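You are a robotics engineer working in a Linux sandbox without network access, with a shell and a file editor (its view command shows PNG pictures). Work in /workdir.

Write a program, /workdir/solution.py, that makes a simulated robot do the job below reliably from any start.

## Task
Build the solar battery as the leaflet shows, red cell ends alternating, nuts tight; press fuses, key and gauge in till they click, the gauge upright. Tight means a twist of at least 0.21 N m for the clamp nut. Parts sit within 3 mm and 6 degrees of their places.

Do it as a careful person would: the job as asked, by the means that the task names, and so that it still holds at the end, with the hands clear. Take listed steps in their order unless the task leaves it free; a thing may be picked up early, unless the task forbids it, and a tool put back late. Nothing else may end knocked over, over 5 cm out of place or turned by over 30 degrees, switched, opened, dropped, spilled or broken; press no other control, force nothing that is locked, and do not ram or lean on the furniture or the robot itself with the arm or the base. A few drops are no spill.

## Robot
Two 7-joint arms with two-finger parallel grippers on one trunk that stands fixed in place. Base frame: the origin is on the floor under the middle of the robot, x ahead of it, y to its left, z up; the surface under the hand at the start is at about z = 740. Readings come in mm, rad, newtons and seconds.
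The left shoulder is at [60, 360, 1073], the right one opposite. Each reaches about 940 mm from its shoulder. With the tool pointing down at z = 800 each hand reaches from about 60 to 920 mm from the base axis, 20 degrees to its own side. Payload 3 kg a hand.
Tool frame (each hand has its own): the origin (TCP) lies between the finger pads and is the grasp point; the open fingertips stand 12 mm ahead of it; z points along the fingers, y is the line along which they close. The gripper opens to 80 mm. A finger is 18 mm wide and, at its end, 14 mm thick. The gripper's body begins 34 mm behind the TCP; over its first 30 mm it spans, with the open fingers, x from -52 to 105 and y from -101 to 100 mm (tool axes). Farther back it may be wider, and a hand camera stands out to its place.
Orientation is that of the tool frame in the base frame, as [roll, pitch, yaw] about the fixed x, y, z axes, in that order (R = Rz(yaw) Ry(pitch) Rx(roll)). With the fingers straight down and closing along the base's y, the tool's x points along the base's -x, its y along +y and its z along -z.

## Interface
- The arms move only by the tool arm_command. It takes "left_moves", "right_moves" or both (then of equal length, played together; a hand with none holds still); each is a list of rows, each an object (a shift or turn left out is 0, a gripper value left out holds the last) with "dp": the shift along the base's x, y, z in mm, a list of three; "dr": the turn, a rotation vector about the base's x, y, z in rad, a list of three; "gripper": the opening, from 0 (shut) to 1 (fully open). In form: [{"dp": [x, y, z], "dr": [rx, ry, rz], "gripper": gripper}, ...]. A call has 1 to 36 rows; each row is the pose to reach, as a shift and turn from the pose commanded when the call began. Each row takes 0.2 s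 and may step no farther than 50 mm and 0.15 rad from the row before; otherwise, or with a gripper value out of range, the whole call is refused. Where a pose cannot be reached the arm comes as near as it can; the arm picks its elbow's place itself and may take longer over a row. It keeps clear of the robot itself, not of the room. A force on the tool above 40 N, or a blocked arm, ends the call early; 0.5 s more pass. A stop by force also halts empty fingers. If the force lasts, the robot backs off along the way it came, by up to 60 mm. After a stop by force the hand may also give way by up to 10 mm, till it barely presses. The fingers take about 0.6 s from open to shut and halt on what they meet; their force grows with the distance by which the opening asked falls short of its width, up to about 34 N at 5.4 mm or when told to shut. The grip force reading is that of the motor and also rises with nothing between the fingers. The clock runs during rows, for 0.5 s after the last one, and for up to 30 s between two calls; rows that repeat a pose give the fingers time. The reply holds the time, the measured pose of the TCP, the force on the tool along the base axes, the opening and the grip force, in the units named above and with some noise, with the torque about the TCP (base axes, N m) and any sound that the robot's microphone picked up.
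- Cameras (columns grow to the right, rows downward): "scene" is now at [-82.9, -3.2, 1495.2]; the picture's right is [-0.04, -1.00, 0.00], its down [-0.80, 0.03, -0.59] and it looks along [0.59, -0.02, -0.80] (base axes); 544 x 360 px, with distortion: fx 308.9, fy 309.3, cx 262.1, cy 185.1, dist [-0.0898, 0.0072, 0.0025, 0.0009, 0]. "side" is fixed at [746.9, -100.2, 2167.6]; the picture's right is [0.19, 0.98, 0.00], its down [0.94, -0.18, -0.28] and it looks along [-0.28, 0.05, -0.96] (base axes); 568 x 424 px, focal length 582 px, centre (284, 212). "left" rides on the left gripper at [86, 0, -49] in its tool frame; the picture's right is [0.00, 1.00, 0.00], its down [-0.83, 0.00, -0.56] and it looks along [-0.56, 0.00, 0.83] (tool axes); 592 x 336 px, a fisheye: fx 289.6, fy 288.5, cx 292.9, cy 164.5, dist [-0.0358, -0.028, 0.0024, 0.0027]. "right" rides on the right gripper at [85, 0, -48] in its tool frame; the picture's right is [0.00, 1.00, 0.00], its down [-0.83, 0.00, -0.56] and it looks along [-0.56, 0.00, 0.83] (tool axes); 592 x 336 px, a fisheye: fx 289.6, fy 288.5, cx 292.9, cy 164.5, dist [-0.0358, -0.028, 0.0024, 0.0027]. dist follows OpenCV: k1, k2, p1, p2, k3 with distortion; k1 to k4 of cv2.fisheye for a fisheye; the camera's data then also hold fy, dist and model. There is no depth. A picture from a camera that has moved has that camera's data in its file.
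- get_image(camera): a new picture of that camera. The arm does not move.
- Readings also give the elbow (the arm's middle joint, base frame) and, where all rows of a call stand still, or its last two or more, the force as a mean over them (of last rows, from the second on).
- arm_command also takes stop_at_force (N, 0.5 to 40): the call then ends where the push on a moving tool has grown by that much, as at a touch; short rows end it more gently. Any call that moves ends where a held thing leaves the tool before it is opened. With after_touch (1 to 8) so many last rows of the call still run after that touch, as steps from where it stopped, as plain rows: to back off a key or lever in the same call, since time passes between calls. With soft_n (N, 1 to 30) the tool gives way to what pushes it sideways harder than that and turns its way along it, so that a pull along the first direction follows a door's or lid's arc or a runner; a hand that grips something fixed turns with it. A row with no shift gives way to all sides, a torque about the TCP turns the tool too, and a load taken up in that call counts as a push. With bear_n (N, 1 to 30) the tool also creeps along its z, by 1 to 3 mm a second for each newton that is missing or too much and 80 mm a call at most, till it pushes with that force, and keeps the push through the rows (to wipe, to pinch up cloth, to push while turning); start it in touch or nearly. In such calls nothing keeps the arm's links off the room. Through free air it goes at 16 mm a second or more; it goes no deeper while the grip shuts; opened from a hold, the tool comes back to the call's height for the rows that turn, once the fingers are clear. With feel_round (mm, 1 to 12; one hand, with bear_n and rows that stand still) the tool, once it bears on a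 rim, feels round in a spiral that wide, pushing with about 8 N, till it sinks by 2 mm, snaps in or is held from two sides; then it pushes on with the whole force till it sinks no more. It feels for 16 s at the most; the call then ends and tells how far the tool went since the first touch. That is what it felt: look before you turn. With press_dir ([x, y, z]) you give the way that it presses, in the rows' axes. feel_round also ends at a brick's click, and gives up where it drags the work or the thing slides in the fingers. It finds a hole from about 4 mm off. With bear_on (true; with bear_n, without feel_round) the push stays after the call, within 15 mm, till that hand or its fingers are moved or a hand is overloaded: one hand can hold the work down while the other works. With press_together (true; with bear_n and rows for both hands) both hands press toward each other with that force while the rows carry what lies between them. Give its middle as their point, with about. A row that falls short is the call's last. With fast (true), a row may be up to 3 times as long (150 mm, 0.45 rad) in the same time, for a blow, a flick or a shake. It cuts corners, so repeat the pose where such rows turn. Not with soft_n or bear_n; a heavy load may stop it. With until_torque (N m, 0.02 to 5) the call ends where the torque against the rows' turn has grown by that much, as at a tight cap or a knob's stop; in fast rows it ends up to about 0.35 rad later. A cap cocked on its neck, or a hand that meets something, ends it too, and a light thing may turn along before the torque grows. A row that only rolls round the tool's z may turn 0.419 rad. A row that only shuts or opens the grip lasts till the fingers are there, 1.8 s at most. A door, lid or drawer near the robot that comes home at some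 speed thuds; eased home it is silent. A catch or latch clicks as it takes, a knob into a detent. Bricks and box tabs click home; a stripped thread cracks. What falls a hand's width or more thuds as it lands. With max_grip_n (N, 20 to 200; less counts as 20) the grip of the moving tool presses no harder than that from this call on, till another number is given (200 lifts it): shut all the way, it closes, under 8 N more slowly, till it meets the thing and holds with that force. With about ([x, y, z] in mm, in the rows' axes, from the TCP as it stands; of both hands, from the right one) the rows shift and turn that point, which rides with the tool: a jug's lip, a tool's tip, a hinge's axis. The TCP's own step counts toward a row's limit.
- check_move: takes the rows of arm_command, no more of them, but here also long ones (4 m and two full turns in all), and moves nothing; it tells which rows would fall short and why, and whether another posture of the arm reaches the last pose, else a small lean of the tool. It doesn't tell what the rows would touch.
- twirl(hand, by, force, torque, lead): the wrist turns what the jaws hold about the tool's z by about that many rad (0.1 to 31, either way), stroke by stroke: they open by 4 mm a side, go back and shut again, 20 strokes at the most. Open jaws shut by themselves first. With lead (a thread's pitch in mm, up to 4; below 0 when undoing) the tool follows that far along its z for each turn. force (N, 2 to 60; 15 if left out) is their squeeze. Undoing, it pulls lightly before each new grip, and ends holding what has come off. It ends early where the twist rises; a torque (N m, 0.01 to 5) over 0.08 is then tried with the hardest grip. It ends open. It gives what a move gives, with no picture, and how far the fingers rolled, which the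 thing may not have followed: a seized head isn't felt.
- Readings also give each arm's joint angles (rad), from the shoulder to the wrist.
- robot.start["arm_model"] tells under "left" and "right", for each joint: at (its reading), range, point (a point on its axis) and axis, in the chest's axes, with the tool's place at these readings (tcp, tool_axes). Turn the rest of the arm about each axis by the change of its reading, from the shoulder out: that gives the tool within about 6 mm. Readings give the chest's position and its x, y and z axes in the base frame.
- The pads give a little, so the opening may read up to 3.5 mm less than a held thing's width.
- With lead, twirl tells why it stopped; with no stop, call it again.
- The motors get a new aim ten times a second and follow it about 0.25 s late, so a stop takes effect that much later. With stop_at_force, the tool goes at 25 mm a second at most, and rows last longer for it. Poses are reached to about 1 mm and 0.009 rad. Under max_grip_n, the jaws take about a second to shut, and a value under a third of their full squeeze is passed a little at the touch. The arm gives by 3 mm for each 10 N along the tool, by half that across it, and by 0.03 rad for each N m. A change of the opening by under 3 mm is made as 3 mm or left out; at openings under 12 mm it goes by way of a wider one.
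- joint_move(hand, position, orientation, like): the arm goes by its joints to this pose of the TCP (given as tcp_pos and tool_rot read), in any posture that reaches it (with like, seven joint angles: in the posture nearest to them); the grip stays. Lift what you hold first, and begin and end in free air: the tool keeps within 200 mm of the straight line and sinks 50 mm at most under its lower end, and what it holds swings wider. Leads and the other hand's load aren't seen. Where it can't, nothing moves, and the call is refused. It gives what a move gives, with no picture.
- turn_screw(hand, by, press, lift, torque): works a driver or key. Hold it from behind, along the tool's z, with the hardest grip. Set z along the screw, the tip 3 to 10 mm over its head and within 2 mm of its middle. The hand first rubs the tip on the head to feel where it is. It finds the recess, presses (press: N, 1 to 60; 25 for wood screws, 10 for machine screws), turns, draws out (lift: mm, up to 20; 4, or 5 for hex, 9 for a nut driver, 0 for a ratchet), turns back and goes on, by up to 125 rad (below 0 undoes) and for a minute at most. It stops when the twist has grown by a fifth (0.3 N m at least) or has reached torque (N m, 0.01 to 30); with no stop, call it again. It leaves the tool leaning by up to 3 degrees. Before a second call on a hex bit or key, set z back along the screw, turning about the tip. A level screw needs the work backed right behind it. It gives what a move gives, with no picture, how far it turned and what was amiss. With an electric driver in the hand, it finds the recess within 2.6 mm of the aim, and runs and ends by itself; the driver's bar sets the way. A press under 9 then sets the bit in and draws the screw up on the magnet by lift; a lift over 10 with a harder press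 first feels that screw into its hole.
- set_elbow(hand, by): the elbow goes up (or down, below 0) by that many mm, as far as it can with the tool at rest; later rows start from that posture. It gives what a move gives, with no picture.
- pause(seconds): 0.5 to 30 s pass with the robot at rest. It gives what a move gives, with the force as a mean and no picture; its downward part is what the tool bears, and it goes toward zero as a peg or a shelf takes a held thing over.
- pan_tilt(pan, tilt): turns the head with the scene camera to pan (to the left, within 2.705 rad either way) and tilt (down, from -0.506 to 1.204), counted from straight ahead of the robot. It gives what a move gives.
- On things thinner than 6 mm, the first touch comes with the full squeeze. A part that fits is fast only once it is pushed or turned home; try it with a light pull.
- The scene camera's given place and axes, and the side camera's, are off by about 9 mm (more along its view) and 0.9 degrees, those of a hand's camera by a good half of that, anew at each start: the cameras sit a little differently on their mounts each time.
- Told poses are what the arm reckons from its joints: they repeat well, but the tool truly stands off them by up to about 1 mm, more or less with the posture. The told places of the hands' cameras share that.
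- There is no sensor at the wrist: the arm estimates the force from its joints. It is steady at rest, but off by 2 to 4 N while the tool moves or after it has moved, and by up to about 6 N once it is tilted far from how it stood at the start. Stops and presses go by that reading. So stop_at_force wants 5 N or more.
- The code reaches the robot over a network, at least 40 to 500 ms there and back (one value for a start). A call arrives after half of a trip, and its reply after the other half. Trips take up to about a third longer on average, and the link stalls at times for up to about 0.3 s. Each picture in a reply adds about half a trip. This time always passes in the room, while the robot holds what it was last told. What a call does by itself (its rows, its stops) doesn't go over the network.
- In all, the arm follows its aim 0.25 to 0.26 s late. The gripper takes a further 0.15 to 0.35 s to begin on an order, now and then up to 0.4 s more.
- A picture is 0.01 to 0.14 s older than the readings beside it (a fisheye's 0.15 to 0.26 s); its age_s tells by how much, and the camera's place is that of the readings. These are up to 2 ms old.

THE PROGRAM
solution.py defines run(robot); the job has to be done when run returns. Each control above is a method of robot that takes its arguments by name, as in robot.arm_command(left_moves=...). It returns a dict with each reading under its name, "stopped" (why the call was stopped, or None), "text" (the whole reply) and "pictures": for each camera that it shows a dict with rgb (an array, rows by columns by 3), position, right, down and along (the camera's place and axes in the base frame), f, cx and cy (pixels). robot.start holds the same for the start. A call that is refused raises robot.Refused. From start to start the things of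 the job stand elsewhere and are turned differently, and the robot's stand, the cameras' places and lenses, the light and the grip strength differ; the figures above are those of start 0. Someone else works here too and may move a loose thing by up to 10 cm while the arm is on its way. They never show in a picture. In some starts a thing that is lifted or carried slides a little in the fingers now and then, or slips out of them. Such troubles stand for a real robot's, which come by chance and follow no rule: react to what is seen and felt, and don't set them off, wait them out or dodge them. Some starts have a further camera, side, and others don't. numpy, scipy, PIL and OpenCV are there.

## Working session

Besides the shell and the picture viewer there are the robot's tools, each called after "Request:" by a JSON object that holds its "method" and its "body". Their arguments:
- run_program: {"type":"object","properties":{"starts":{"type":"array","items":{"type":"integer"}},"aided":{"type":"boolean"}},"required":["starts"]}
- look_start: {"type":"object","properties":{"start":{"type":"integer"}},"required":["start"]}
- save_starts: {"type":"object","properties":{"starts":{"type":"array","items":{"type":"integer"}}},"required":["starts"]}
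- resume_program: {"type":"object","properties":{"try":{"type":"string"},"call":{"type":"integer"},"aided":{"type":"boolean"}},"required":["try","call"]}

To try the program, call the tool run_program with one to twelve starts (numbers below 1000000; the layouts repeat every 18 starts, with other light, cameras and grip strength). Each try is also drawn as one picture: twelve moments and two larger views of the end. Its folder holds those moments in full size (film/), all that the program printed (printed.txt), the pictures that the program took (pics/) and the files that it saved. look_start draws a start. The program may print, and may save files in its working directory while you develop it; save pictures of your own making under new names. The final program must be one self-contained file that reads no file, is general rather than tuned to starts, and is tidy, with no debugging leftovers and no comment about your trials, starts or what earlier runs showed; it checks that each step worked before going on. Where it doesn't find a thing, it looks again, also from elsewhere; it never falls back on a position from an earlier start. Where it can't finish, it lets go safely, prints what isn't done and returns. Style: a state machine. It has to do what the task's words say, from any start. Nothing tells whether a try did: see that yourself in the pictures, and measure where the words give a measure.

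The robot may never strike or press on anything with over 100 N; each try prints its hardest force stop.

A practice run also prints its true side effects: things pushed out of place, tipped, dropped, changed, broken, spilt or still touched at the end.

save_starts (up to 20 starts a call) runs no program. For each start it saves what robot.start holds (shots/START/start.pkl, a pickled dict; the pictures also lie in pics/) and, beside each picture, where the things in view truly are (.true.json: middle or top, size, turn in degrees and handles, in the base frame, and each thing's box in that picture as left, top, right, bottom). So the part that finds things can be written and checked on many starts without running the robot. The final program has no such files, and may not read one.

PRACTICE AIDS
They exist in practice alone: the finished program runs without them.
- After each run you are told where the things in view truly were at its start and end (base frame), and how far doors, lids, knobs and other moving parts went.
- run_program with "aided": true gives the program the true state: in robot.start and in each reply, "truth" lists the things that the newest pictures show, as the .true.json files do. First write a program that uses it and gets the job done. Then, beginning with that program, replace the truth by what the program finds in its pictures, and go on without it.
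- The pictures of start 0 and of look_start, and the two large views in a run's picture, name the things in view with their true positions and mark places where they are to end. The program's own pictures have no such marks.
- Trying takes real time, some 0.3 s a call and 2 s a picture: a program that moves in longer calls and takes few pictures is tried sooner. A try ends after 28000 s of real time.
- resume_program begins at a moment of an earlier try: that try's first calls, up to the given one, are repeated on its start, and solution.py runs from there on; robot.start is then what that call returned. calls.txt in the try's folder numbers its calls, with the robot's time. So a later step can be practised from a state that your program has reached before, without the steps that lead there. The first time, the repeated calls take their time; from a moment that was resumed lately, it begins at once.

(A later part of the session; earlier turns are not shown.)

Request:
{"method": "run_program", "body": {"starts": [143,144,145,146,150,152,141,138,137,135,142,139]}}

```text
start 143: the program ran to its end; ended at 1635 s after 682 calls; force stops 0; side effects: none; picture: runs/044_start143/film.png
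truly, at the start (base frame, mm): battery cell middle [566.0, 475.0, 798.0], turned 120.0 degrees; battery cell middle [501.0, 214.0, 798.0], turned 93.0 degrees; battery cell middle [655.0, 265.0, 798.0], turned -125.0 degrees; battery cell middle [529.0, 406.0, 798.0], turned -172.0 degrees; insulating plate middle [358.0, 291.0, 782.0], turned -68.0 degrees; copper link middle [324.0, -292.0, 749.0], turned 98.0 degrees; insulating plate middle [375.0, 249.0, 782.0], turned -68.0 degrees; copper link middle [623.0, 51.0, 749.0], turned -131.0 degrees; insulating plate middle [393.0, 207.0, 782.0], turned -68.0 degrees; copper link middle [632.0, -211.0, 749.0], turned 98.0 degrees; red terminal middle [281.0, -158.0, 761.0], turned -139.0 degrees; black terminal middle [409.0, -364.0, 761.0], turned -15.0 degrees; pressure plate middle [305.0, 8.0, 746.0], turned -84.0 degrees; clamp nut middle [450.0, -448.0, 748.0], turned -8.0 degrees; clamp nut middle [627.0, -338.0, 748.0], turned 158.0 degrees; red fuse middle [318.0, -393.0, 744.0], turned -119.0 degrees
truly, at the end (base frame, mm): battery cell middle [519.0, -22.0, 806.0], turned -90.0 degrees; battery cell middle [520.0, -67.0, 806.0], turned 90.0 degrees; battery cell middle [519.0, 66.0, 806.0], turned -90.0 degrees; battery cell middle [519.0, 22.0, 806.0], turned 90.0 degrees; insulating plate middle [519.0, 0.0, 785.0], turned -90.0 degrees; copper link middle [504.0, 0.0, 865.0], turned 90.0 degrees; insulating plate middle [520.0, 44.0, 785.0], turned -90.0 degrees; copper link middle [535.0, 43.0, 865.0], turned -90.0 degrees; insulating plate middle [519.0, -45.0, 785.0], turned -90.0 degrees; copper link middle [535.0, -44.0, 865.0], turned 89.0 degrees; red terminal middle [504.0, 65.0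, 877.0], turned -79.0 degrees; black terminal middle [505.0, -67.0, 877.0], turned -15.0 degrees; pressure plate middle [520.0, -1.0, 881.0], turned -90.0 degrees; clamp nut middle [519.0, -110.0, 896.0], turned -41.0 degrees; clamp nut middle [520.0, 110.0, 896.0], turned 126.0 degrees; red fuse middle [440.0, 97.0, 777.0], turned 90.0 degrees
yellow fuse: the left arm was stopped: stopped in row 26 (left hand): the held thing left the tool; the commanded pose is now the measured one
yellow fuse: the left arm was stopped: stopped in row 22 (left hand): the held thing left the tool; the commanded pose is now the measured one
the battery is built
calls 682 cpu 100 done 20 troubles [('yellow fuse', 2)]

start 144: the program ran to its end; ended at 1446 s after 677 calls; force stops 0; side effects: none; picture: runs/044_start144/film.png
truly, at the start (base frame, mm): battery cell middle [319.0, 203.0, 798.0], turned -23.0 degrees; battery cell middle [402.0, 362.0, 798.0], turned 139.0 degrees; battery cell middle [584.0, 258.0, 798.0], turned 74.0 degrees; battery cell middle [509.0, 181.0, 798.0], turned -58.0 degrees; insulating plate middle [417.0, 275.0, 782.0], turned -92.0 degrees; copper link middle [606.0, -7.0, 749.0], turned -133.0 degrees; insulating plate middle [415.0, 230.0, 782.0], turned -92.0 degrees; copper link middle [283.0, 52.0, 749.0], turned 96.0 degrees; insulating plate middle [413.0, 185.0, 782.0], turned -92.0 degrees; copper link middle [462.0, -184.0, 749.0], turned -8.0 degrees; red terminal middle [440.0, -258.0, 761.0], turned -73.0 degrees; black terminal middle [418.0, -328.0, 761.0], turned -132.0 degrees; pressure plate middle [342.0, 13.0, 746.0], turned -91.0 degrees; clamp nut middle [458.0, -466.0, 748.0], turned 126.0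 degrees; clamp nut middle [684.0, -277.0, 748.0], turned -178.0 degrees; red fuse middle [583.0, -472.0, 744.0], turned 82.0 degrees
truly, at the end (base frame, mm): battery cell middle [520.0, 22.0, 806.0], turned 90.0 degrees; battery cell middle [519.0, -66.0, 806.0], turned 90.0 degrees; battery cell middle [520.0, 66.0, 806.0], turned -90.0 degrees; battery cell middle [519.0, -21.0, 806.0], turned -90.0 degrees; insulating plate middle [519.0, 44.0, 785.0], turned -90.0 degrees; copper link middle [536.0, 45.0, 865.0], turned -90.0 degrees; insulating plate middle [519.0, 0.0, 785.0], turned 90.0 degrees; copper link middle [505.0, 1.0, 865.0], turned 89.0 degrees; insulating plate middle [519.0, -44.0, 785.0], turned -90.0 degrees; copper link middle [535.0, -43.0, 865.0], turned -90.0 degrees; red terminal middle [505.0, 65.0, 877.0], turned -111.0 degrees; black terminal middle [505.0, -66.0, 877.0], turned -132.0 degrees; pressure plate middle [519.0, 0.0, 881.0], turned -90.0 degrees; clamp nut middle [520.0, 110.0, 896.0], turned 95.0 degrees; clamp nut middle [519.0, -110.0, 896.0], turned 151.0 degrees; red fuse middle [440.0, 99.0, 777.0], turned -90.0 degrees
red fuse: the red fuse is not where it was
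red terminal: the right arm was stopped: stopped in row 6 (right hand): the held thing left the tool; the commanded pose is now the measured one
the battery is built
calls 677 cpu 98 done 20 troubles [('red fuse', 1), ('red terminal', 1)]

start 145: the program ran to its end; ended at 1572 s after 829 calls; force stops 0; side effects: sb link0 on the floor; picture: runs/044_start145/film.png
truly, at the start (base frame, mm): battery cell middle [580.0, 462.0, 798.0], turned -173.0 degrees; battery cell middle [707.0, 40.0, 798.0], turned 35.0 degrees; battery cell middle [603.0, 231.0, 798.0], turned 110.0 degrees; battery cell middle [692.0, 377.0, 798.0], turned 169.0 degrees; insulating plate middle [492.0, 329.0, 782.0], turned -99.0 degrees; copper link middle [463.0, -299.0, 749.0], turned -16.0 degrees; insulating plate middle [485.0, 285.0, 782.0], turned -99.0 degrees; copper link middle [487.0, -216.0, 749.0], turned 105.0 degrees; insulating plate middle [478.0, 240.0, 782.0], turned -99.0 degrees; copper link middle [801.0, -392.0, 749.0], turned -69.0 degrees; red terminal middle [441.0, -174.0, 761.0], turned 112.0 degrees; black terminal middle [710.0, -196.0, 761.0], turned -13.0 degrees; pressure plate middle [410.0, 54.0, 746.0], turned 88.0 degrees; clamp nut middle [651.0, -493.0, 748.0], turned -6.0 degrees; clamp nut middle [389.0, -209.0, 748.0], turned -116.0 degrees; red fuse middle [492.0, -478.0, 744.0], turned -127.0 degrees
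truly, at the end (base frame, mm): battery cell middle [620.0, 66.0, 806.0], turned -90.0 degrees; battery cell middle [620.0, -67.0, 806.0], turned 90.0 degrees; battery cell middle [620.0, 23.0, 806.0], turned 90.0 degrees; battery cell middle [620.0, -21.0, 806.0], turned -90.0 degrees; insulating plate middle [620.0, 0.0, 785.0], turned -90.0 degrees; copper link middle [132.0, -431.0, 9.0], turned 72.0 degrees; insulating plate middle [620.0, -44.0, 785.0], turned -90.0 degrees; copper link middle [635.0, 45.0, 865.0], turned 90.0 degrees; insulating plate middle [620.0, 44.0, 785.0], turned 90.0 degrees; copper link middle [605.0, 1.0, 865.0], turned 90.0 degrees; red terminal middle [441.0, -174.0, 761.0], turned 112.0 degrees; black terminal middle [710.0, -196.0, 761.0], turned -13.0 degrees; pressure plate middle [410.0, 54.0, 746.0], turned 88.0 degrees; clamp nut middle [651.0, -493.0, 748.0], turned -6.0 degrees; clamp nut middle [389.0, -209.0, 748.0], turned -116.0 degrees; red fuse middle [540.0, 98.0, 777.0], turned -90.0 degrees
link: the link is not where it was
link: no hand can take it to its place
link: the link is not where it was
link: it is nowhere to be seen
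link: it is nowhere to be seen
link: it is nowhere to be seen
not done: link, red terminal, black terminal, pressure plate, nut, nut
calls 829 cpu 336 done 14 troubles [('red fuse', 1), ('cell', 1), ('link', 4), ('link', 8)]

start 146: the program ran to its end; ended at 1476 s after 627 calls; force stops 0; side effects: none; picture: runs/044_start146/film.png
truly, at the start (base frame, mm): battery cell middle [639.0, 82.0, 798.0], turned -1.0 degrees; battery cell middle [574.0, 182.0, 798.0], turned -26.0 degrees; battery cell middle [440.0, 351.0, 798.0], turned 146.0 degrees; battery cell middle [735.0, 227.0, 798.0], turned -138.0 degrees; insulating plate middle [352.0, 229.0, 782.0], turned -79.0 degrees; copper link middle [430.0, -448.0, 749.0], turned -174.0 degrees; insulating plate middle [361.0, 185.0, 782.0], turned -79.0 degrees; copper link middle [527.0, -235.0, 749.0], turned -87.0 degrees; insulating plate middle [369.0, 140.0, 782.0], turned -79.0 degrees; copper link middle [451.0, -242.0, 749.0], turned -136.0 degrees; red terminal middle [479.0, -322.0, 761.0], turned 85.0 degrees; black terminal middle [322.0, -272.0, 761.0], turned -145.0 degrees; pressure plate middle [371.0, -43.0, 746.0], turned -97.0 degrees; clamp nut middle [367.0, -201.0, 748.0], turned 0.0 degrees; clamp nut middle [373.0, -286.0, 748.0], turned -170.0 degrees; red fuse middle [327.0, -126.0, 751.0], turned -97.0 degrees
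truly, at the end (base frame, mm): battery cell middle [570.0, -116.0, 806.0], turned 90.0 degrees; battery cell middle [570.0, 16.0, 806.0], turned -90.0 degrees; battery cell middle [570.0, -28.0, 806.0], turned 90.0 degrees; battery cell middle [569.0, -72.0, 806.0], turned -90.0 degrees; insulating plate middle [570.0, -94.0, 785.0], turned 90.0 degrees; copper link middle [585.0, -94.0, 865.0], turned -90.0 degrees; insulating plate middle [570.0, -50.0, 785.0], turned -91.0 degrees; copper link middle [585.0, -5.0, 865.0], turned -90.0 degrees; insulating plate middle [570.0, -6.0, 785.0], turned -90.0 degrees; copper link middle [555.0, -49.0, 865.0], turned -90.0 degrees; red terminal middle [556.0, 17.0, 877.0], turned 85.0 degrees; black terminal middle [556.0, -116.0, 877.0], turned -24.0 degrees; pressure plate middle [570.0, -51.0, 881.0], turned -90.0 degrees; clamp nut middle [570.0, 60.0, 896.0], turned -27.0 degrees; clamp nut middle [570.0, -160.0, 896.0], turned -15.0 degrees; red fuse middle [490.0, 49.0, 777.0], turned -90.0 degrees
the battery is built
calls 627 cpu 99 done 20 troubles []

start 150: the program ran to its end; ended at 1812 s after 714 calls; force stops 0; side effects: none; picture: runs/044_start150/film.png
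truly, at the start (base frame, mm): battery cell middle [651.0, 71.0, 798.0], turned -156.0 degrees; battery cell middle [437.0, 364.0, 798.0], turned 81.0 degrees; battery cell middle [405.0, 275.0, 798.0], turned 102.0 degrees; battery cell middle [623.0, 389.0, 798.0], turned 168.0 degrees; insulating plate middle [606.0, 290.0, 782.0], turned -112.0 degrees; copper link middle [354.0, -357.0, 749.0], turned 179.0 degrees; insulating plate middle [589.0, 248.0, 782.0], turned -112.0 degrees; copper link middle [523.0, -262.0, 749.0], turned 23.0 degrees; insulating plate middle [572.0, 207.0, 782.0], turned -112.0 degrees; copper link middle [792.0, -249.0, 749.0], turned -177.0 degrees; red terminal middle [580.0, -417.0, 761.0], turned 65.0 degrees; black terminal middle [456.0, -358.0, 761.0], turned -145.0 degrees; pressure plate middle [388.0, 42.0, 746.0], turned -95.0 degrees; clamp nut middle [372.0, -300.0, 748.0], turned 51.0 degrees; clamp nut middle [714.0, -432.0, 748.0], turned -66.0 degrees; red fuse middle [522.0, -355.0, 744.0], turned 69.0 degrees
truly, at the end (base frame, mm): battery cell middle [570.0, 66.0, 806.0], turned -90.0 degrees; battery cell middle [570.0, -22.0, 806.0], turned -90.0 degrees; battery cell middle [570.0, -67.0, 806.0], turned 90.0 degrees; battery cell middle [570.0, 22.0, 806.0], turned 90.0 degrees; insulating plate middle [570.0, -44.0, 785.0], turned 90.0 degrees; copper link middle [556.0, 0.0, 865.0], turned -90.0 degrees; insulating plate middle [569.0, 0.0, 785.0], turned -90.0 degrees; copper link middle [585.0, 45.0, 865.0], turned 90.0 degrees; insulating plate middle [569.0, 43.0, 785.0], turned -90.0 degrees; copper link middle [585.0, -44.0, 865.0], turned -90.0 degrees; red terminal middle [556.0, 67.0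, 877.0], turned 65.0 degrees; black terminal middle [556.0, -67.0, 877.0], turned -145.0 degrees; pressure plate middle [570.0, 0.0, 881.0], turned -90.0 degrees; clamp nut middle [569.0, -110.0, 896.0], turned 23.0 degrees; clamp nut middle [570.0, 110.0, 896.0], turned -95.0 degrees; red fuse middle [490.0, 97.0, 777.0], turned -90.0 degrees
cell: the right arm was stopped: stopped in row 5 (right hand): the held thing left the tool; the commanded pose is now the measured one
cell: there is no way to the meeting place
cell: the left arm was stopped: stopped in row 5 (left hand): the held thing left the tool; the commanded pose is now the measured one
the battery is built
calls 714 cpu 126 done 20 troubles [('cell', 3)]

start 152: the program ran to its end; ended at 1399 s after 654 calls; force stops 0; side effects: none; picture: runs/044_start152/film.png
truly, at the start (base frame, mm): battery cell middle [679.0, 59.0, 798.0], turned -175.0 degrees; battery cell middle [552.0, 315.0, 798.0], turned 86.0 degrees; battery cell middle [326.0, 391.0, 798.0], turned 67.0 degrees; battery cell middle [638.0, 536.0, 798.0], turned -97.0 degrees; insulating plate middle [416.0, 481.0, 782.0], turned -80.0 degrees; copper link middle [431.0, -67.0, 749.0], turned -107.0 degrees; insulating plate middle [424.0, 437.0, 782.0], turned -80.0 degrees; copper link middle [759.0, -161.0, 749.0], turned 126.0 degrees; insulating plate middle [432.0, 393.0, 782.0], turned -80.0 degrees; copper link middle [388.0, -284.0, 749.0], turned -132.0 degrees; red terminal middle [386.0, -30.0, 761.0], turned 26.0 degrees; black terminal middle [402.0, -212.0, 761.0], turned -10.0 degrees; pressure plate middle [345.0, 186.0, 746.0], turned -93.0 degrees; clamp nut middle [336.0, -33.0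, 748.0], turned -94.0 degrees; clamp nut middle [434.0, -359.0, 748.0], turned 120.0 degrees; red fuse middle [449.0, -289.0, 744.0], turned -96.0 degrees
truly, at the end (base frame, mm): battery cell middle [569.0, 172.0, 806.0], turned 90.0 degrees; battery cell middle [569.0, 128.0, 806.0], turned -90.0 degrees; battery cell middle [570.0, 83.0, 806.0], turned 90.0 degrees; battery cell middle [569.0, 216.0, 806.0], turned -90.0 degrees; insulating plate middle [569.0, 194.0, 785.0], turned -90.0 degrees; copper link middle [585.0, 194.0, 865.0], turned -90.0 degrees; insulating plate middle [570.0, 150.0, 785.0], turned 90.0 degrees; copper link middle [585.0, 106.0, 865.0], turned 90.0 degrees; insulating plate middle [570.0, 106.0, 785.0], turned 90.0 degrees; copper link middle [555.0, 151.0, 865.0], turned -90.0 degrees; red terminal middle [555.0, 216.0, 877.0], turned 26.0 degrees; black terminal middle [554.0, 83.0, 877.0], turned -10.0 degrees; pressure plate middle [570.0, 149.0, 881.0], turned -90.0 degrees; clamp nut middle [569.0, 260.0, 896.0], turned -124.0 degrees; clamp nut middle [570.0, 40.0, 896.0], turned 90.0 degrees; red fuse middle [490.0, 248.0, 777.0], turned -90.0 degrees
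red fuse: the red fuse is not where it was
gauge: the gauge is not where it was
the battery is built
calls 654 cpu 107 done 20 troubles [('red fuse', 1), ('gauge', 1)]

start 141: the program ran to its end; ended at 1441 s after 693 calls; force stops 0; side effects: none; picture: runs/044_start141/film.png
truly, at the start (base frame, mm): battery cell middle [461.0, 344.0, 798.0], turned 41.0 degrees; battery cell middle [413.0, 424.0, 798.0], turned 171.0 degrees; battery cell middle [650.0, 230.0, 798.0], turned -85.0 degrees; battery cell middle [573.0, 309.0, 798.0], turned -166.0 degrees; insulating plate middle [460.0, 215.0, 782.0], turned -84.0 degrees; copper link middle [308.0, -16.0, 749.0], turned -174.0 degrees; insulating plate middle [465.0, 171.0, 782.0], turned -84.0 degrees; copper link middle [609.0, -84.0, 749.0], turned 51.0 degrees; insulating plate middle [470.0, 126.0, 782.0], turned -84.0 degrees; copper link middle [677.0, -479.0, 749.0], turned 4.0 degrees; red terminal middle [279.0, -96.0, 761.0], turned -47.0 degrees; black terminal middle [335.0, -243.0, 761.0], turned 141.0 degrees; pressure plate middle [294.0, 180.0, 746.0], turned -80.0 degrees; clamp nut middle [334.0, -469.0, 748.0], turned 127.0 degrees; clamp nut middle [631.0, -212.0, 748.0], turned -143.0 degrees; red fuse middle [411.0, -264.0, 744.0], turned 47.0 degrees
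truly, at the end (base frame, mm): battery cell middle [520.0, -116.0, 806.0], turned 90.0 degrees; battery cell middle [519.0, -27.0, 806.0], turned 90.0 degrees; battery cell middle [519.0, -72.0, 806.0], turned -90.0 degrees; battery cell middle [519.0, 16.0, 806.0], turned -90.0 degrees; insulating plate middle [519.0, -50.0, 785.0], turned -90.0 degrees; copper link middle [534.0, -5.0, 865.0], turned -90.0 degrees; insulating plate middle [519.0, -6.0, 785.0], turned -89.0 degrees; copper link middle [534.0, -95.0, 865.0], turned 90.0 degrees; insulating plate middle [519.0, -94.0, 785.0], turned -90.0 degrees; copper link middle [505.0, -49.0, 865.0], turned 90.0 degrees; red terminal middle [505.0, 15.0, 877.0], turned -46.0 degrees; black terminal middle [505.0, -115.0, 877.0], turned -159.0 degrees; pressure plate middle [520.0, -49.0, 881.0], turned -90.0 degrees; clamp nut middle [520.0, -160.0, 896.0], turned 99.0 degrees; clamp nut middle [520.0, 60.0, 896.0], turned -169.0 degrees; red fuse middle [440.0, 48.0, 777.0], turned -90.0 degrees
yellow fuse: the yellow fuse is not where it was
gauge: the gauge is not where it was
the battery is built
calls 693 cpu 108 done 20 troubles [('yellow fuse', 1), ('gauge', 1)]

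start 138: the program ran to its end; ended at 1496 s after 632 calls; force stops 0; side effects: none; picture: runs/044_start138/film.png
truly, at the start (base frame, mm): battery cell middle [634.0, 369.0, 798.0], turned -160.0 degrees; battery cell middle [376.0, 146.0, 798.0], turned 0.0 degrees; battery cell middle [609.0, 156.0, 798.0], turned 7.0 degrees; battery cell middle [614.0, 239.0, 798.0], turned 59.0 degrees; insulating plate middle [467.0, 228.0, 782.0], turned -61.0 degrees; copper link middle [461.0, -295.0, 749.0], turned -97.0 degrees; insulating plate middle [488.0, 189.0, 782.0], turned -61.0 degrees; copper link middle [755.0, -41.0, 749.0], turned 78.0 degrees; insulating plate middle [510.0, 149.0, 782.0], turned -61.0 degrees; copper link middle [531.0, -228.0, 749.0], turned 29.0 degrees; red terminal middle [530.0, -276.0, 761.0], turned -95.0 degrees; black terminal middle [509.0, -508.0, 761.0], turned -67.0 degrees; pressure plate middle [415.0, -89.0, 746.0], turned 83.0 degrees; clamp nut middle [615.0, -461.0, 748.0], turned 99.0 degrees; clamp nut middle [426.0, -439.0, 748.0], turned 164.0 degrees; red fuse middle [518.0, -344.0, 744.0], turned -113.0 degrees
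truly, at the end (base frame, mm): battery cell middle [619.0, -72.0, 806.0], turned -91.0 degrees; battery cell middle [620.0, -29.0, 806.0], turned 90.0 degrees; battery cell middle [620.0, -116.0, 806.0], turned 90.0 degrees; battery cell middle [620.0, 16.0, 806.0], turned -90.0 degrees; insulating plate middle [620.0, -94.0, 785.0], turned -90.0 degrees; copper link middle [606.0, -50.0, 865.0], turned -91.0 degrees; insulating plate middle [620.0, -6.0, 785.0], turned -89.0 degrees; copper link middle [636.0, -95.0, 865.0], turned 90.0 degrees; insulating plate middle [620.0, -50.0, 785.0], turned -91.0 degrees; copper link middle [636.0, -6.0, 865.0], turned 90.0 degrees; red terminal middle [606.0, 16.0, 877.0], turned -96.0 degrees; black terminal middle [606.0, -116.0, 877.0], turned -67.0 degrees; pressure plate middle [620.0, -51.0, 881.0], turned -90.0 degrees; clamp nut middle [620.0, 60.0, 896.0], turned 75.0 degrees; clamp nut middle [620.0, -160.0, 896.0], turned 136.0 degrees; red fuse middle [540.0, 47.0, 777.0], turned -90.0 degrees
the battery is built
calls 632 cpu 95 done 20 troubles []

start 137: the program ran to its end; ended at 1411 s after 687 calls; force stops 0; side effects: none; picture: runs/044_start137/film.png
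truly, at the start (base frame, mm): battery cell middle [627.0, 479.0, 798.0], turned -175.0 degrees; battery cell middle [369.0, 360.0, 798.0], turned 148.0 degrees; battery cell middle [445.0, 627.0, 798.0], turned 154.0 degrees; battery cell middle [614.0, 328.0, 798.0], turned 85.0 degrees; insulating plate middle [463.0, 523.0, 782.0], turned -90.0 degrees; copper link middle [337.0, -48.0, 749.0], turned 18.0 degrees; insulating plate middle [463.0, 478.0, 782.0], turned -90.0 degrees; copper link middle [452.0, -186.0, 749.0], turned -44.0 degrees; insulating plate middle [463.0, 433.0, 782.0], turned -90.0 degrees; copper link middle [269.0, -251.0, 749.0], turned -90.0 degrees; red terminal middle [434.0, -26.0, 761.0], turned -93.0 degrees; black terminal middle [424.0, -121.0, 761.0], turned -151.0 degrees; pressure plate middle [342.0, 128.0, 746.0], turned 92.0 degrees; clamp nut middle [509.0, -292.0, 748.0], turned -163.0 degrees; clamp nut middle [572.0, -281.0, 748.0], turned -43.0 degrees; red fuse middle [342.0, -124.0, 744.0], turned 176.0 degrees
truly, at the end (base frame, mm): battery cell middle [519.0, 128.0, 806.0], turned -90.0 degrees; battery cell middle [520.0, 83.0, 806.0], turned 90.0 degrees; battery cell middle [519.0, 172.0, 806.0], turned 90.0 degrees; battery cell middle [520.0, 216.0, 806.0], turned -90.0 degrees; insulating plate middle [520.0, 194.0, 785.0], turned -90.0 degrees; copper link middle [534.0, 194.0, 865.0], turned 90.0 degrees; insulating plate middle [520.0, 150.0, 785.0], turned -90.0 degrees; copper link middle [504.0, 149.0, 865.0], turned -90.0 degrees; insulating plate middle [519.0, 106.0, 785.0], turned -90.0 degrees; copper link middle [535.0, 105.0, 865.0], turned -90.0 degrees; red terminal middle [505.0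, 216.0, 877.0], turned -94.0 degrees; black terminal middle [505.0, 84.0, 877.0], turned -153.0 degrees; pressure plate middle [520.0, 150.0, 881.0], turned -90.0 degrees; clamp nut middle [520.0, 40.0, 896.0], turned 170.0 degrees; clamp nut middle [520.0, 260.0, 896.0], turned -71.0 degrees; red fuse middle [440.0, 248.0, 777.0], turned 90.0 degrees
yellow fuse: the right arm was stopped: stopped in row 6 (right hand): the held thing left the tool; the commanded pose is now the measured one
yellow fuse: the yellow fuse has slipped out of the hand
pressure plate: the right arm was stopped: stopped in row 4 (right hand): the held thing left the tool; the commanded pose is now the measured one
the battery is built
calls 687 cpu 101 done 20 troubles [('yellow fuse', 2), ('pressure plate', 1)]

start 135: the program ran to its end; ended at 1451 s after 681 calls; force stops 0; side effects: none; picture: runs/044_start135/film.png
truly, at the start (base frame, mm): battery cell middle [608.0, -76.0, 798.0], turned 9.0 degrees; battery cell middle [336.0, 361.0, 798.0], turned -165.0 degrees; battery cell middle [599.0, 82.0, 798.0], turned -7.0 degrees; battery cell middle [525.0, 212.0, 798.0], turned 170.0 degrees; insulating plate middle [421.0, 342.0, 782.0], turned -84.0 degrees; copper link middle [441.0, -490.0, 749.0], turned -52.0 degrees; insulating plate middle [426.0, 297.0, 782.0], turned -84.0 degrees; copper link middle [426.0, -257.0, 749.0], turned 11.0 degrees; insulating plate middle [431.0, 252.0, 782.0], turned -84.0 degrees; copper link middle [716.0, -266.0, 749.0], turned -172.0 degrees; red terminal middle [356.0, -163.0, 761.0], turned 130.0 degrees; black terminal middle [537.0, -435.0, 761.0], turned -102.0 degrees; pressure plate middle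 [336.0, 40.0, 746.0], turned 98.0 degrees; clamp nut middle [302.0, -412.0, 748.0], turned -148.0 degrees; clamp nut middle [409.0, -313.0, 748.0], turned -134.0 degrees; red fuse middle [289.0, -194.0, 744.0], turned 144.0 degrees
truly, at the end (base frame, mm): battery cell middle [520.0, 23.0, 806.0], turned 90.0 degrees; battery cell middle [520.0, -66.0, 806.0], turned 90.0 degrees; battery cell middle [519.0, -22.0, 806.0], turned -90.0 degrees; battery cell middle [519.0, 67.0, 806.0], turned -90.0 degrees; insulating plate middle [520.0, -44.0, 785.0], turned 90.0 degrees; copper link middle [535.0, 44.0, 865.0], turned 89.0 degrees; insulating plate middle [519.0, 44.0, 785.0], turned -89.0 degrees; copper link middle [505.0, 0.0, 865.0], turned 92.0 degrees; insulating plate middle [519.0, 0.0, 785.0], turned 90.0 degrees; copper link middle [535.0, -43.0, 865.0], turned -90.0 degrees; red terminal middle [505.0, 66.0, 877.0], turned 130.0 degrees; black terminal middle [506.0, -66.0, 877.0], turned -101.0 degrees; pressure plate middle [520.0, 0.0, 881.0], turned -90.0 degrees; clamp nut middle [520.0, -110.0, 896.0], turned -30.0 degrees; clamp nut middle [520.0, 110.0, 896.0], turned -166.0 degrees; red fuse middle [440.0, 98.0, 777.0], turned -90.0 degrees
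blue fuse: the blue fuse is not where it was
the battery is built
calls 681 cpu 108 done 20 troubles [('blue fuse', 1)]

start 142: the program ran to its end; ended at 1474 s after 629 calls; force stops 0; side effects: none; picture: runs/044_start142/film.png
truly, at the start (base frame, mm): battery cell middle [856.0, 448.0, 798.0], turned 18.0 degrees; battery cell middle [661.0, 461.0, 798.0], turned 147.0 degrees; battery cell middle [674.0, 237.0, 798.0], turned -100.0 degrees; battery cell middle [690.0, 313.0, 798.0], turned 166.0 degrees; insulating plate middle [566.0, 349.0, 782.0], turned -94.0 degrees; copper link middle [510.0, -416.0, 749.0], turned 25.0 degrees; insulating plate middle [562.0, 304.0, 782.0], turned -94.0 degrees; copper link middle [587.0, -319.0, 749.0], turned 142.0 degrees; insulating plate middle [559.0, 259.0, 782.0], turned -94.0 degrees; copper link middle [495.0, -220.0, 749.0], turned 64.0 degrees; red terminal middle [760.0, -145.0, 761.0], turned 36.0 degrees; black terminal middle [635.0, -146.0, 761.0], turned -51.0 degrees; pressure plate middle [463.0, 317.0, 746.0], turned -85.0 degrees; clamp nut middle [684.0, -407.0, 748.0], turned 31.0 degrees; clamp nut middle [507.0, -344.0, 748.0], turned -51.0 degrees; red fuse middle [763.0, -20.0, 744.0], turned -48.0 degrees
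truly, at the end (base frame, mm): battery cell middle [670.0, -16.0, 806.0], turned 90.0 degrees; battery cell middle [671.0, 72.0, 806.0], turned 90.0 degrees; battery cell middle [671.0, 116.0, 806.0], turned -90.0 degrees; battery cell middle [670.0, 28.0, 806.0], turned -90.0 degrees; insulating plate middle [670.0, 50.0, 785.0], turned -90.0 degrees; copper link middle [686.0, 6.0, 865.0], turned 90.0 degrees; insulating plate middle [670.0, 94.0, 785.0], turned -90.0 degrees; copper link middle [687.0, 95.0, 865.0], turned -90.0 degrees; insulating plate middle [670.0, 6.0, 785.0], turned -90.0 degrees; copper link middle [657.0, 51.0, 865.0], turned 90.0 degrees; red terminal middle [656.0, 116.0, 877.0], turned 35.0 degrees; black terminal middle [656.0, -16.0, 877.0], turned -51.0 degrees; pressure plate middle [670.0, 50.0, 881.0], turned -90.0 degrees; clamp nut middle [670.0, -60.0, 896.0], turned 9.0 degrees; clamp nut middle [670.0, 160.0, 896.0], turned -78.0 degrees; red fuse middle [590.0, 149.0, 777.0], turned -90.0 degrees
nut: the nut is not where it was
the battery is built
calls 629 cpu 103 done 20 troubles [('nut', 1)]

start 139: the program ran to its end; ended at 2143 s after 918 calls; force stops 0; side effects: none; picture: runs/044_start139/film.png
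truly, at the start (base frame, mm): battery cell middle [560.0, 222.0, 798.0], turned 113.0 degrees; battery cell middle [376.0, 405.0, 798.0], turned 155.0 degrees; battery cell middle [501.0, 355.0, 798.0], turned 25.0 degrees; battery cell middle [643.0, 363.0, 798.0], turned 105.0 degrees; insulating plate middle [347.0, 311.0, 782.0], turned -66.0 degrees; copper link middle [328.0, -323.0, 749.0], turned -110.0 degrees; insulating plate middle [365.0, 270.0, 782.0], turned -66.0 degrees; copper link middle [267.0, -163.0, 749.0], turned 90.0 degrees; insulating plate middle [384.0, 229.0, 782.0], turned -66.0 degrees; copper link middle [357.0, -234.0, 749.0], turned 62.0 degrees; red terminal middle [695.0, -294.0, 761.0], turned -21.0 degrees; black terminal middle [489.0, -287.0, 761.0], turned 34.0 degrees; pressure plate middle [314.0, 17.0, 746.0], turned -81.0 degrees; clamp nut middle [759.0, -190.0, 748.0], turned -68.0 degrees; clamp nut middle [342.0, -400.0, 748.0], turned 93.0 degrees; red fuse middle [477.0, -186.0, 744.0], turned 90.0 degrees
truly, at the end (base frame, mm): battery cell middle [520.0, 21.0, 806.0], turned 90.0 degrees; battery cell middle [519.0, -67.0, 806.0], turned 90.0 degrees; battery cell middle [519.0, 66.0, 806.0], turned -90.0 degrees; battery cell middle [518.0, -22.0, 806.0], turned -90.0 degrees; insulating plate middle [519.0, 0.0, 785.0], turned -90.0 degrees; copper link middle [534.0, -44.0, 865.0], turned -89.0 degrees; insulating plate middle [519.0, -45.0, 785.0], turned -90.0 degrees; copper link middle [535.0, 43.0, 865.0], turned 91.0 degrees; insulating plate middle [519.0, 43.0, 785.0], turned -90.0 degrees; copper link middle [505.0, 0.0, 865.0], turned 88.0 degrees; red terminal middle [504.0, 66.0, 877.0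], turned -22.0 degrees; black terminal middle [504.0, -67.0, 877.0], turned 33.0 degrees; pressure plate middle [520.0, -1.0, 881.0], turned -90.0 degrees; clamp nut middle [520.0, 109.0, 896.0], turned -97.0 degrees; clamp nut middle [518.0, -111.0, 896.0], turned 82.0 degrees; red fuse middle [440.0, 97.0, 777.0], turned -91.0 degrees
insulating plate: the insulating plate is not where it was
cell: the left arm was stopped: stopped in row 7 (left hand): the held thing left the tool; the commanded pose is now the measured one
cell: the left arm was stopped: stopped in row 4 (left hand): the held thing left the tool; the commanded pose is now the measured one
cell: the left arm was stopped: stopped in row 32 (left hand): the held thing left the tool; the commanded pose is now the measured one
cell: the cell is not where it was
cell: the left arm was stopped: stopped in row 6 (left hand): the held thing left the tool; the commanded pose is now the measured one
the battery is built
calls 918 cpu 172 done 20 troubles [('blue fuse', 2), ('yellow fuse', 1), ('insulating plate', 1), ('insulating plate', 2), ('cell', 4), ('cell', 1)]
```

```bash
cd /workdir; ls; wc -l src/*.py; cat runs/044_start145/log.txt | cut -c1-220 | head -150
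```

```text
base.py
build.py
crop.py
dev.py
devrun.py
dims.py
dims2.py
e1.py
e2.py
e3.py
ed.py
ex1.py
ex2.py
felt.py
fix.sh
fuzz.py
fuzzsum.py
geo.py
lg.py
lint.py
mksnap.py
mock.py
old
pics
rehearse.py
runs
sfm.py
shots
smoke.py
solution.py
src
start0
stats.py
t1.py
t10.py
t11.py
t12.py
t13.py
t14.py
t15.py
t16.py
t17.py
t18.py
t19.py
t2.py
t20.py
t21.py
t22.py
t23.py
t24.py
t25.py
t26.py
t27.py
t28.py
t29.py
t3.py
t30.py
t31.py
t32.py
t33.py
t34.py
t35.py
t36.py
t37.py
t38.py
t4.py
t40.py
t41.py
t42.py
t43.py
t44.py
t45.py
t46.py
t47.py
t48.py
t49.py
t5.py
t50.py
t51.py
t52.py
t53.py
t54.py
t55.py
t56.py
t57.py
t58.py
t59.py
t6.py
t60.py
t61.py
t62.py
t63.py
t64.py
t65.py
t66.py
t67.py
t68.py
t69.py
t6split.py
t7.py
t70.py
t71.py
t72.py
t73.py
t74.py
t75.py
t76.py
t77.py
t78.py
t8.py
t9.py
tmp
top.py
tr.sh
up.py
verify.py
verify.sh
verify2.py
vw.py
x_bounce.py
x_dbg.py
x_drop.py
x_hook.py
x_torque.py
x_wring.py
   104 src/a_geometry.py
   330 src/b_models.py
    58 src/c_hand.py
   417 src/d_vision.py
   171 src/e_arm.py
    67 src/f_room.py
   292 src/g_finder.py
   136 src/h_motion.py
   352 src/i_plan.py
   491 src/j_job.py
  2418 total
    calibration 7 0.7 0.69
    calibration 7 0.83 0.79
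@44 red fuse at [ 492. -478.  744.] right w29 p[-11.   0.  14.] z[0.96 0.   0.3 ] > w9 p[ 0. -1. 33.] z[ 0.    0.43 -0.9 ] to [539.  98. 760.] yaw -1.6 cpu 30
    sight 46 [ 0.3 -1.2  0.2] [0.1 0.  0. ] 0.85 
    sight 48 [-0.6  0.5 -1.1] [ 0.1  0.1 -0.1] 0.85 
    sight 51 [-0. -0.  0.] [-0.   0.2  0.1] 0.76 
    in hand 53 [-0.2  0.4 -0. ] roll 0.0 0.67 -0.24 
      [54] arm_command: stopped in row 3 (right hand): the held thing left the tool
red fuse: the right arm was stopped: stopped in row 3 (right hand): the held thing left the tool; the commanded pose is now the measured one
    case [-0.92 -2.8   2.62] 0.64 674
    FOUND red fuse [ 494. -479.  744.] up [-1. -0. -0.] 0.8
@63 red fuse at [ 494. -479.  744.] right w29 p[-12.   0.  17.] z[0.9  0.   0.43] > w9 p[-0.  1. 33.] z[ 0.   -0.43 -0.9 ] to [539.  98. 760.] yaw -1.6 cpu 33
    sight 65 [-0.1 -0.3 -0.5] [ 0.  0. -0.] 0.84 
    sight 67 [0.  0.  0.1] [-0.  -0.1  0. ] 0.83 
    sight 70 [ 0.3 -0.3  0.3] [-0.1 -0.2  0.1] 0.71 
    in hand 72 [-0.1  0.  -0. ] roll 0.0 0.55 -0.17 
    in hand 78 [-0.2  0.4 -0. ] roll 0.0 0.63 -0.0 
    sight 81 [-0.4 -1.2  0.2] [ 0.5 -0.2  0.2] 0.83 
    sight 83 [ 0.2  0.3 -0.6] [-0.9 -2.1  0. ] 0.84 
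    sight 86 [ 0.5 -0.4  0.8] [-0.9 -0.7  0.1] 0.87 
    in hand 90 [-0.1  0.4 -0. ] roll 0.0 0.7 -0.05 
    in hand 96 [-0.1 -0.1 -0. ] roll 0.0 0.69 0.08 
    case [ 0.48  0.22 -0.13] 0.77 350
    case [ 0.48  0.22 -0.13] 0.77 350
    in hand 98 [-0. -0. -0.] roll 0.0 0.7 -0.08 
    case [0.51 0.27 0.01] 0.68 624
    sunk [0.08 1.08 7.74] [-1.  -0.6 -1.2]
      [101] arm_command: heard: snap
    pressed [ 0.08 -0.82 -1.06] [-3.6  0.   4.6]
    case [0.17 0.19 0.23] 0.63 491
    check [ 0.16 -0.9  -1.96] [-0.4 -0.3  0.6] 0.87 
@106 blue fuse at [713. -86. 744.] right w29 p[-10.   0.  18.] z[ 0.99  0.   -0.15] to [ 543. -259.  744.] yaw -0.0 cpu 37
    sight 111 [ 0.8 -0.2  0.3] [ 0.  0. -1.] 0.82 
    sight 113 [ 0.1 -0.  -0.7] [-0.1 -0.   0. ] 0.81 
    sight 116 [ 0.2 -0.2 -0.6] [-0.3 -0.1  0.2] 0.81 
    in hand 118 [-0.   0.2 -0. ] roll 0.0 0.77 -0.17 
    in hand 121 [ 0. -0.  0.] roll 0.0 0.68 -0.07 
    sight 128 [-0.1 -0.4 -0. ] [ 0.  -0.4 -0.2] 0.81 
@128 blue fuse at [ 560. -261.  744.] right w29 p[-11.   0.  17.] z[0.96 0.   0.3 ] > w9 p[ 0.  0. 30.] z[ 0.  0. -1.] to [539.  52. 760.] yaw -1.6 cpu 38
    sight 130 [-0.1 -0.3  0.2] [-0.  -0.2 -0.5] 0.85 
    sight 132 [ 0.6  0.3 -0.8] [ 0.  -0.2  0.7] 0.82 
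    sight 135 [-0.3  0.1  0.3] [-0.   0.1 -0.1] 0.78 
    in hand 137 [-0.2  0.4 -0. ] roll 0.0 0.69 -0.16 
    in hand 140 [-0.1  0.1 -0. ] roll 0.0 0.79 -0.19 
    sight 142 [-0.5 -0.4  0.1] [-0.2 -0.4  0.2] 0.77 
    sight 144 [-0.2  0.3  0.3] [-0.3  0.3 -0.1] 0.8 
    sight 147 [-0.7  0.2 -0.3] [ 0.1  2.1 -0.1] 0.82 
    in hand 151 [-0.1  0.1 -0. ] roll 0.0 0.7 -0.08 
    in hand 156 [0.  0.3 0. ] roll 0.0 0.72 -0.12 
    case [0.41 0.17 0.27] 0.83 506
    case [0.41 0.17 0.27] 0.83 506
    in hand 158 [-0. -0.  0.] roll 0.0 0.7 -0.14 
    case [0.45 0.15 0.  ] 0.79 928
    sunk [ 0.24 -0.18 12.59] [-1.   0.5 -1.2]
      [161] arm_command: the left went: [-0.2, 2.3, -7.5] | stopped in row 3 (left hand): it sank and bears again, or is held from two sides
    felt [0.34 1.82 5.19] [-1.4  0.6 -0.9]
      [163] arm_command: heard: snap
    pressed [ 0.94  0.62 -0.11] [-4.   1.2  8.7]
    case [ 0.32 -0.01 -0.08] 0.74 754
    check [ 0.08 -0.3   0.33] [-0.5  1.9 -0.1] 0.74 
@168 yellow fuse at [ 385. -128.  744.] right w29 p[-11.   0.  17.] z[0.96 0.   0.3 ] > w9 p[ 0.  0. 30.] z[ 0.  0. -1.] to [539.   6. 760.] yaw -1.6 cpu 42
    sight 171 [ 0.1 -1.2  0.5] [ 0.2 -0.  -1.1] 0.83 
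    sight 173 [ 0.   0.5 -0.7] [ 0.4 -0.1  0.3] 0.78 
    sight 176 [-0.1  0.2 -0.2] [0.3 0.1 0.1] 0.62 
    in hand 178 [0.  0.3 0. ] roll 0.0 0.44 -0.15 
    in hand 181 [0.  0.1 0. ] roll 0.0 0.79 -0.11 
    sight 183 [-1.3  0.3  1.3] [-1.2  0.6  0.4] 0.82 
    sight 185 [ 1.  -0.  -1.3] [ 0.2 -0.7 -0.5] 0.81 
    sight 188 [-0.6  0.2  0.6] [-0.1  0.9  0.2] 0.74 
    in hand 192 [-0.   0.2 -0. ] roll 0.0 0.71 -0.09 
    in hand 195 [0.1 0.2 0. ] roll 0.0 0.73 -0.12 
    case [ 0.34  0.15 -0.27] 0.86 423
    case [ 0.34  0.15 -0.27] 0.86 423
    in hand 197 [ 0.  -0.1  0. ] roll 0.0 0.74 -0.08 
    case [0.38 0.23 0.35] 0.77 777
    sunk [0.16 0.12 6.67] [-0.1 -0.2 -0.5]
      [200] arm_command: heard: snap
    pressed [ 0.36 -0.38 -0.33] [-4.   3.7  8.2]
    case [ 0.17 -0.02 -0.05] 0.85 655
    check [-0.02 -0.07  0.96] [-0.8  0.9  0.4] 0.68 
@205 key at [ 561. -343.  751.] right w34 p[-8.  0. 23.] z[0.95 0.   0.31] > w9 p[ 0.  0. 34.] z[ 0.  0. -1.] to [539. -46. 756.] yaw -1.6 cpu 45
    sight 210 [-0.2  0.2 -1.2] [-0.2  0.2  0.8] 0.8 
    sight 212 [-0.1  0.2 -0. ] [-0.1  0.3 -0.8] 0.78 
    sight 215 [-0.1 -0.3  0.4] [-0.2  0.2  0.1] 0.71 
    in hand 217 [0.  0.2 0. ] roll 0.0 0.73 -0.13 
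    in hand 220 [ 0.  -0.1 -0. ] roll 0.0 0.63 -0.03 
    sight 222 [-0.4 -0.6 -2.8] [ 0.1 -0.1 -1.2] 0.78 
    sight 224 [-0.2  0.1  0.5] [ 0.7  0.8 -0.8] 0.78 
    sight 227 [-0.7  0.6  1.2] [0.8 0.9 0.8] 0.65 
    in hand 231 [-0.1 -0.2 -0. ] roll 0.0 0.63 -0.08 
    in hand 236 [-0.1  0.3 -0. ] roll 0.0 0.51 -0.09 
    case [0.12 0.17 0.1 ] 0.83 358
    case [0.12 0.17 0.1 ] 0.83 358
    in hand 238 [-0.1 -0.  -0. ] roll 0.0 0.56 -0.13 
    case [0.18 0.14 0.2 ] 0.83 641
    sunk [0.14 0.17 2.53] [-1.6  0.3 -2.6]
      [241] arm_command: heard: snap
    pressed [-0.06 -0.83 -0.07] [-6.2  4.1  9.4]
    case [ 0.35  0.08 -0.02] 0.81 563
    check [ 0.01 -0.39  0.3 ] [-0.3  0.3  0.9] 0.64 
@246 gauge at [ 572. -169.  753.] right w38 p[ 0.  0. 28.] z[ 0.  0. -1.] to [ 539. -100.  758.] yaw -0.8 cpu 48
    sight 249 [-0.3 -0.7  0.7] [ 0.2 -0.2 -2. ] 0.83 
    sight 251 [ 0.4  0.4 -0.9] [ 0.2 -0.3 -0. ] 0.82 
    sight 254 [ 0.1  0.1 -0.2] [ 0.1 -0.1  0. ] 0.79 
    in hand 256 [-0.   0.3  0. ] roll 1.0 0.78 -0.26 
    in hand 259 [-0.1 -0.   0. ] roll 0.0 0.74 -0.21 
    case [0.33 0.07 0.48] 0.67 414
    case [0.33 0.07 0.48] 0.67 414
    in hand 261 [0.  0.1 0. ] roll 1.0 0.72 -0.17 
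    case [0.35 0.08 0.49] 0.63 702
    sunk [ 0.75 -0.44  3.08] [2.1 2.5 0.4]
      [264] arm_command: heard: snap
    pressed [ 1.15 -0.14 -1.22] [-1.   0.7  7.6]
    case [0.06 0.02 0.2 ] 0.57 616
    check [ 0.98 -0.08 -0.39] [-0.3 -0.4  0. ] 0.84 
@269 insulating plate at [478. 240. 782.] left w8 p[19.  0. 70.] z[-0.3   0.   -0.96] to [619.  44. 748.] yaw -3.1 cpu 52
    sight 272 [ 0.2  0.1 -0.6] [0. 0. 0.] 0.88 
    sight 274 [ 0.   0.1 -0.3] [-0.  -0.  -0.1] 0.87 
    sight 277 [ 0.1  0.1 -0.2] [-0.  -0.1 -0.3] 0.78 
    in hand 279 [-0.   0.3 -0. ] roll 0.0 0.74 -0.03 
    in hand 283 [ 0.2 -0.   0. ] roll 0.0 0.86 -0.0 
    case [ 0.04 -0.14 -0.25] 0.8 512
    case [ 0.04 -0.14 -0.25] 0.8 512
    in hand 285 [0.1 0.  0. ] roll 0.0 0.85 -0.04 
    case [ 0.17 -0.16 -0.28] 0.77 996
    sunk [-0.49 -0.48 -0.31] [-1.4  0.1 -0.4]
    follow [-0.04  0.   -0.16 -0.    0.   -0.  ] [0.85, 0.85, 0.19, 0.16]
    case [ 0.09 -0.2  -0.04] 0.76 2584
    check [ 0.05 -0.07 -0.11] [ 0.6 -0.  -0.2] 0.83 
@301 insulating plate at [492. 329. 782.] left w58 p[ 0. -1. 70.] z[ 0.    0.3  -0.96] to [619.   0. 747.] yaw -1.6 cpu 57
    sight 304 [ 0.1  0.3 -0.9] [ 0.   0.2 -0. ] 0.84 
    sight 306 [0.2 0.3 1.1] [ 0.1 -0.  -0.1] 0.79 
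    sight 309 [ 0.  -0.5 -0.4] [-0.4 -0.1  0.1] 0.73 
    in hand 311 [-0.3  0.4 -0. ] roll 0.0 0.58 -0.06 
    in hand 314 [-0.2  0.2 -0. ] roll 0.0 0.7 -0.11 
    case [ 0.35 -0.11  0.03] 0.85 294
    case [ 0.35 -0.11  0.03] 0.85 294
    in hand 316 [-0.1 -0.3 -0. ] roll 0.0 0.68 -0.04 
    case [ 0.22 -0.21  0.17] 0.7 557
    sunk [0.54 0.01 0.11] [-1.8 -0.9 -1.1]
    case [0.36 0.18 0.08] 0.77 546
    check [ 0.39 -0.35  0.36] [-0.8 -0.5 -0.2] 0.79 
@322 insulating plate at [485. 285. 782.] left w58 p[ 0.  0. 69.] z[ 0.   -0.15 -0.99] to [619. -44. 747.] yaw -1.6 cpu 59
    sight 324 [ 0.1 -0.4 -1.4] [-0.1  0.1 -0.4] 0.87 
    sight 326 [0.1 0.2 0.5] [-0.  0.  0.] 0.86 
    sight 329 [ 0.  -0.   0.5] [-0.6  0.  -0. ] 0.82 
    in hand 331 [-0.2  0.  -0. ] roll 0.0 0.64 -0.08 
    in hand 334 [-0.2  0.  -0. ] roll 0.0 0.82 -0.13 
    case [ 0.17  0.06 -0.04] 0.83 194
    case [ 0.17  0.06 -0.04] 0.83 194
```

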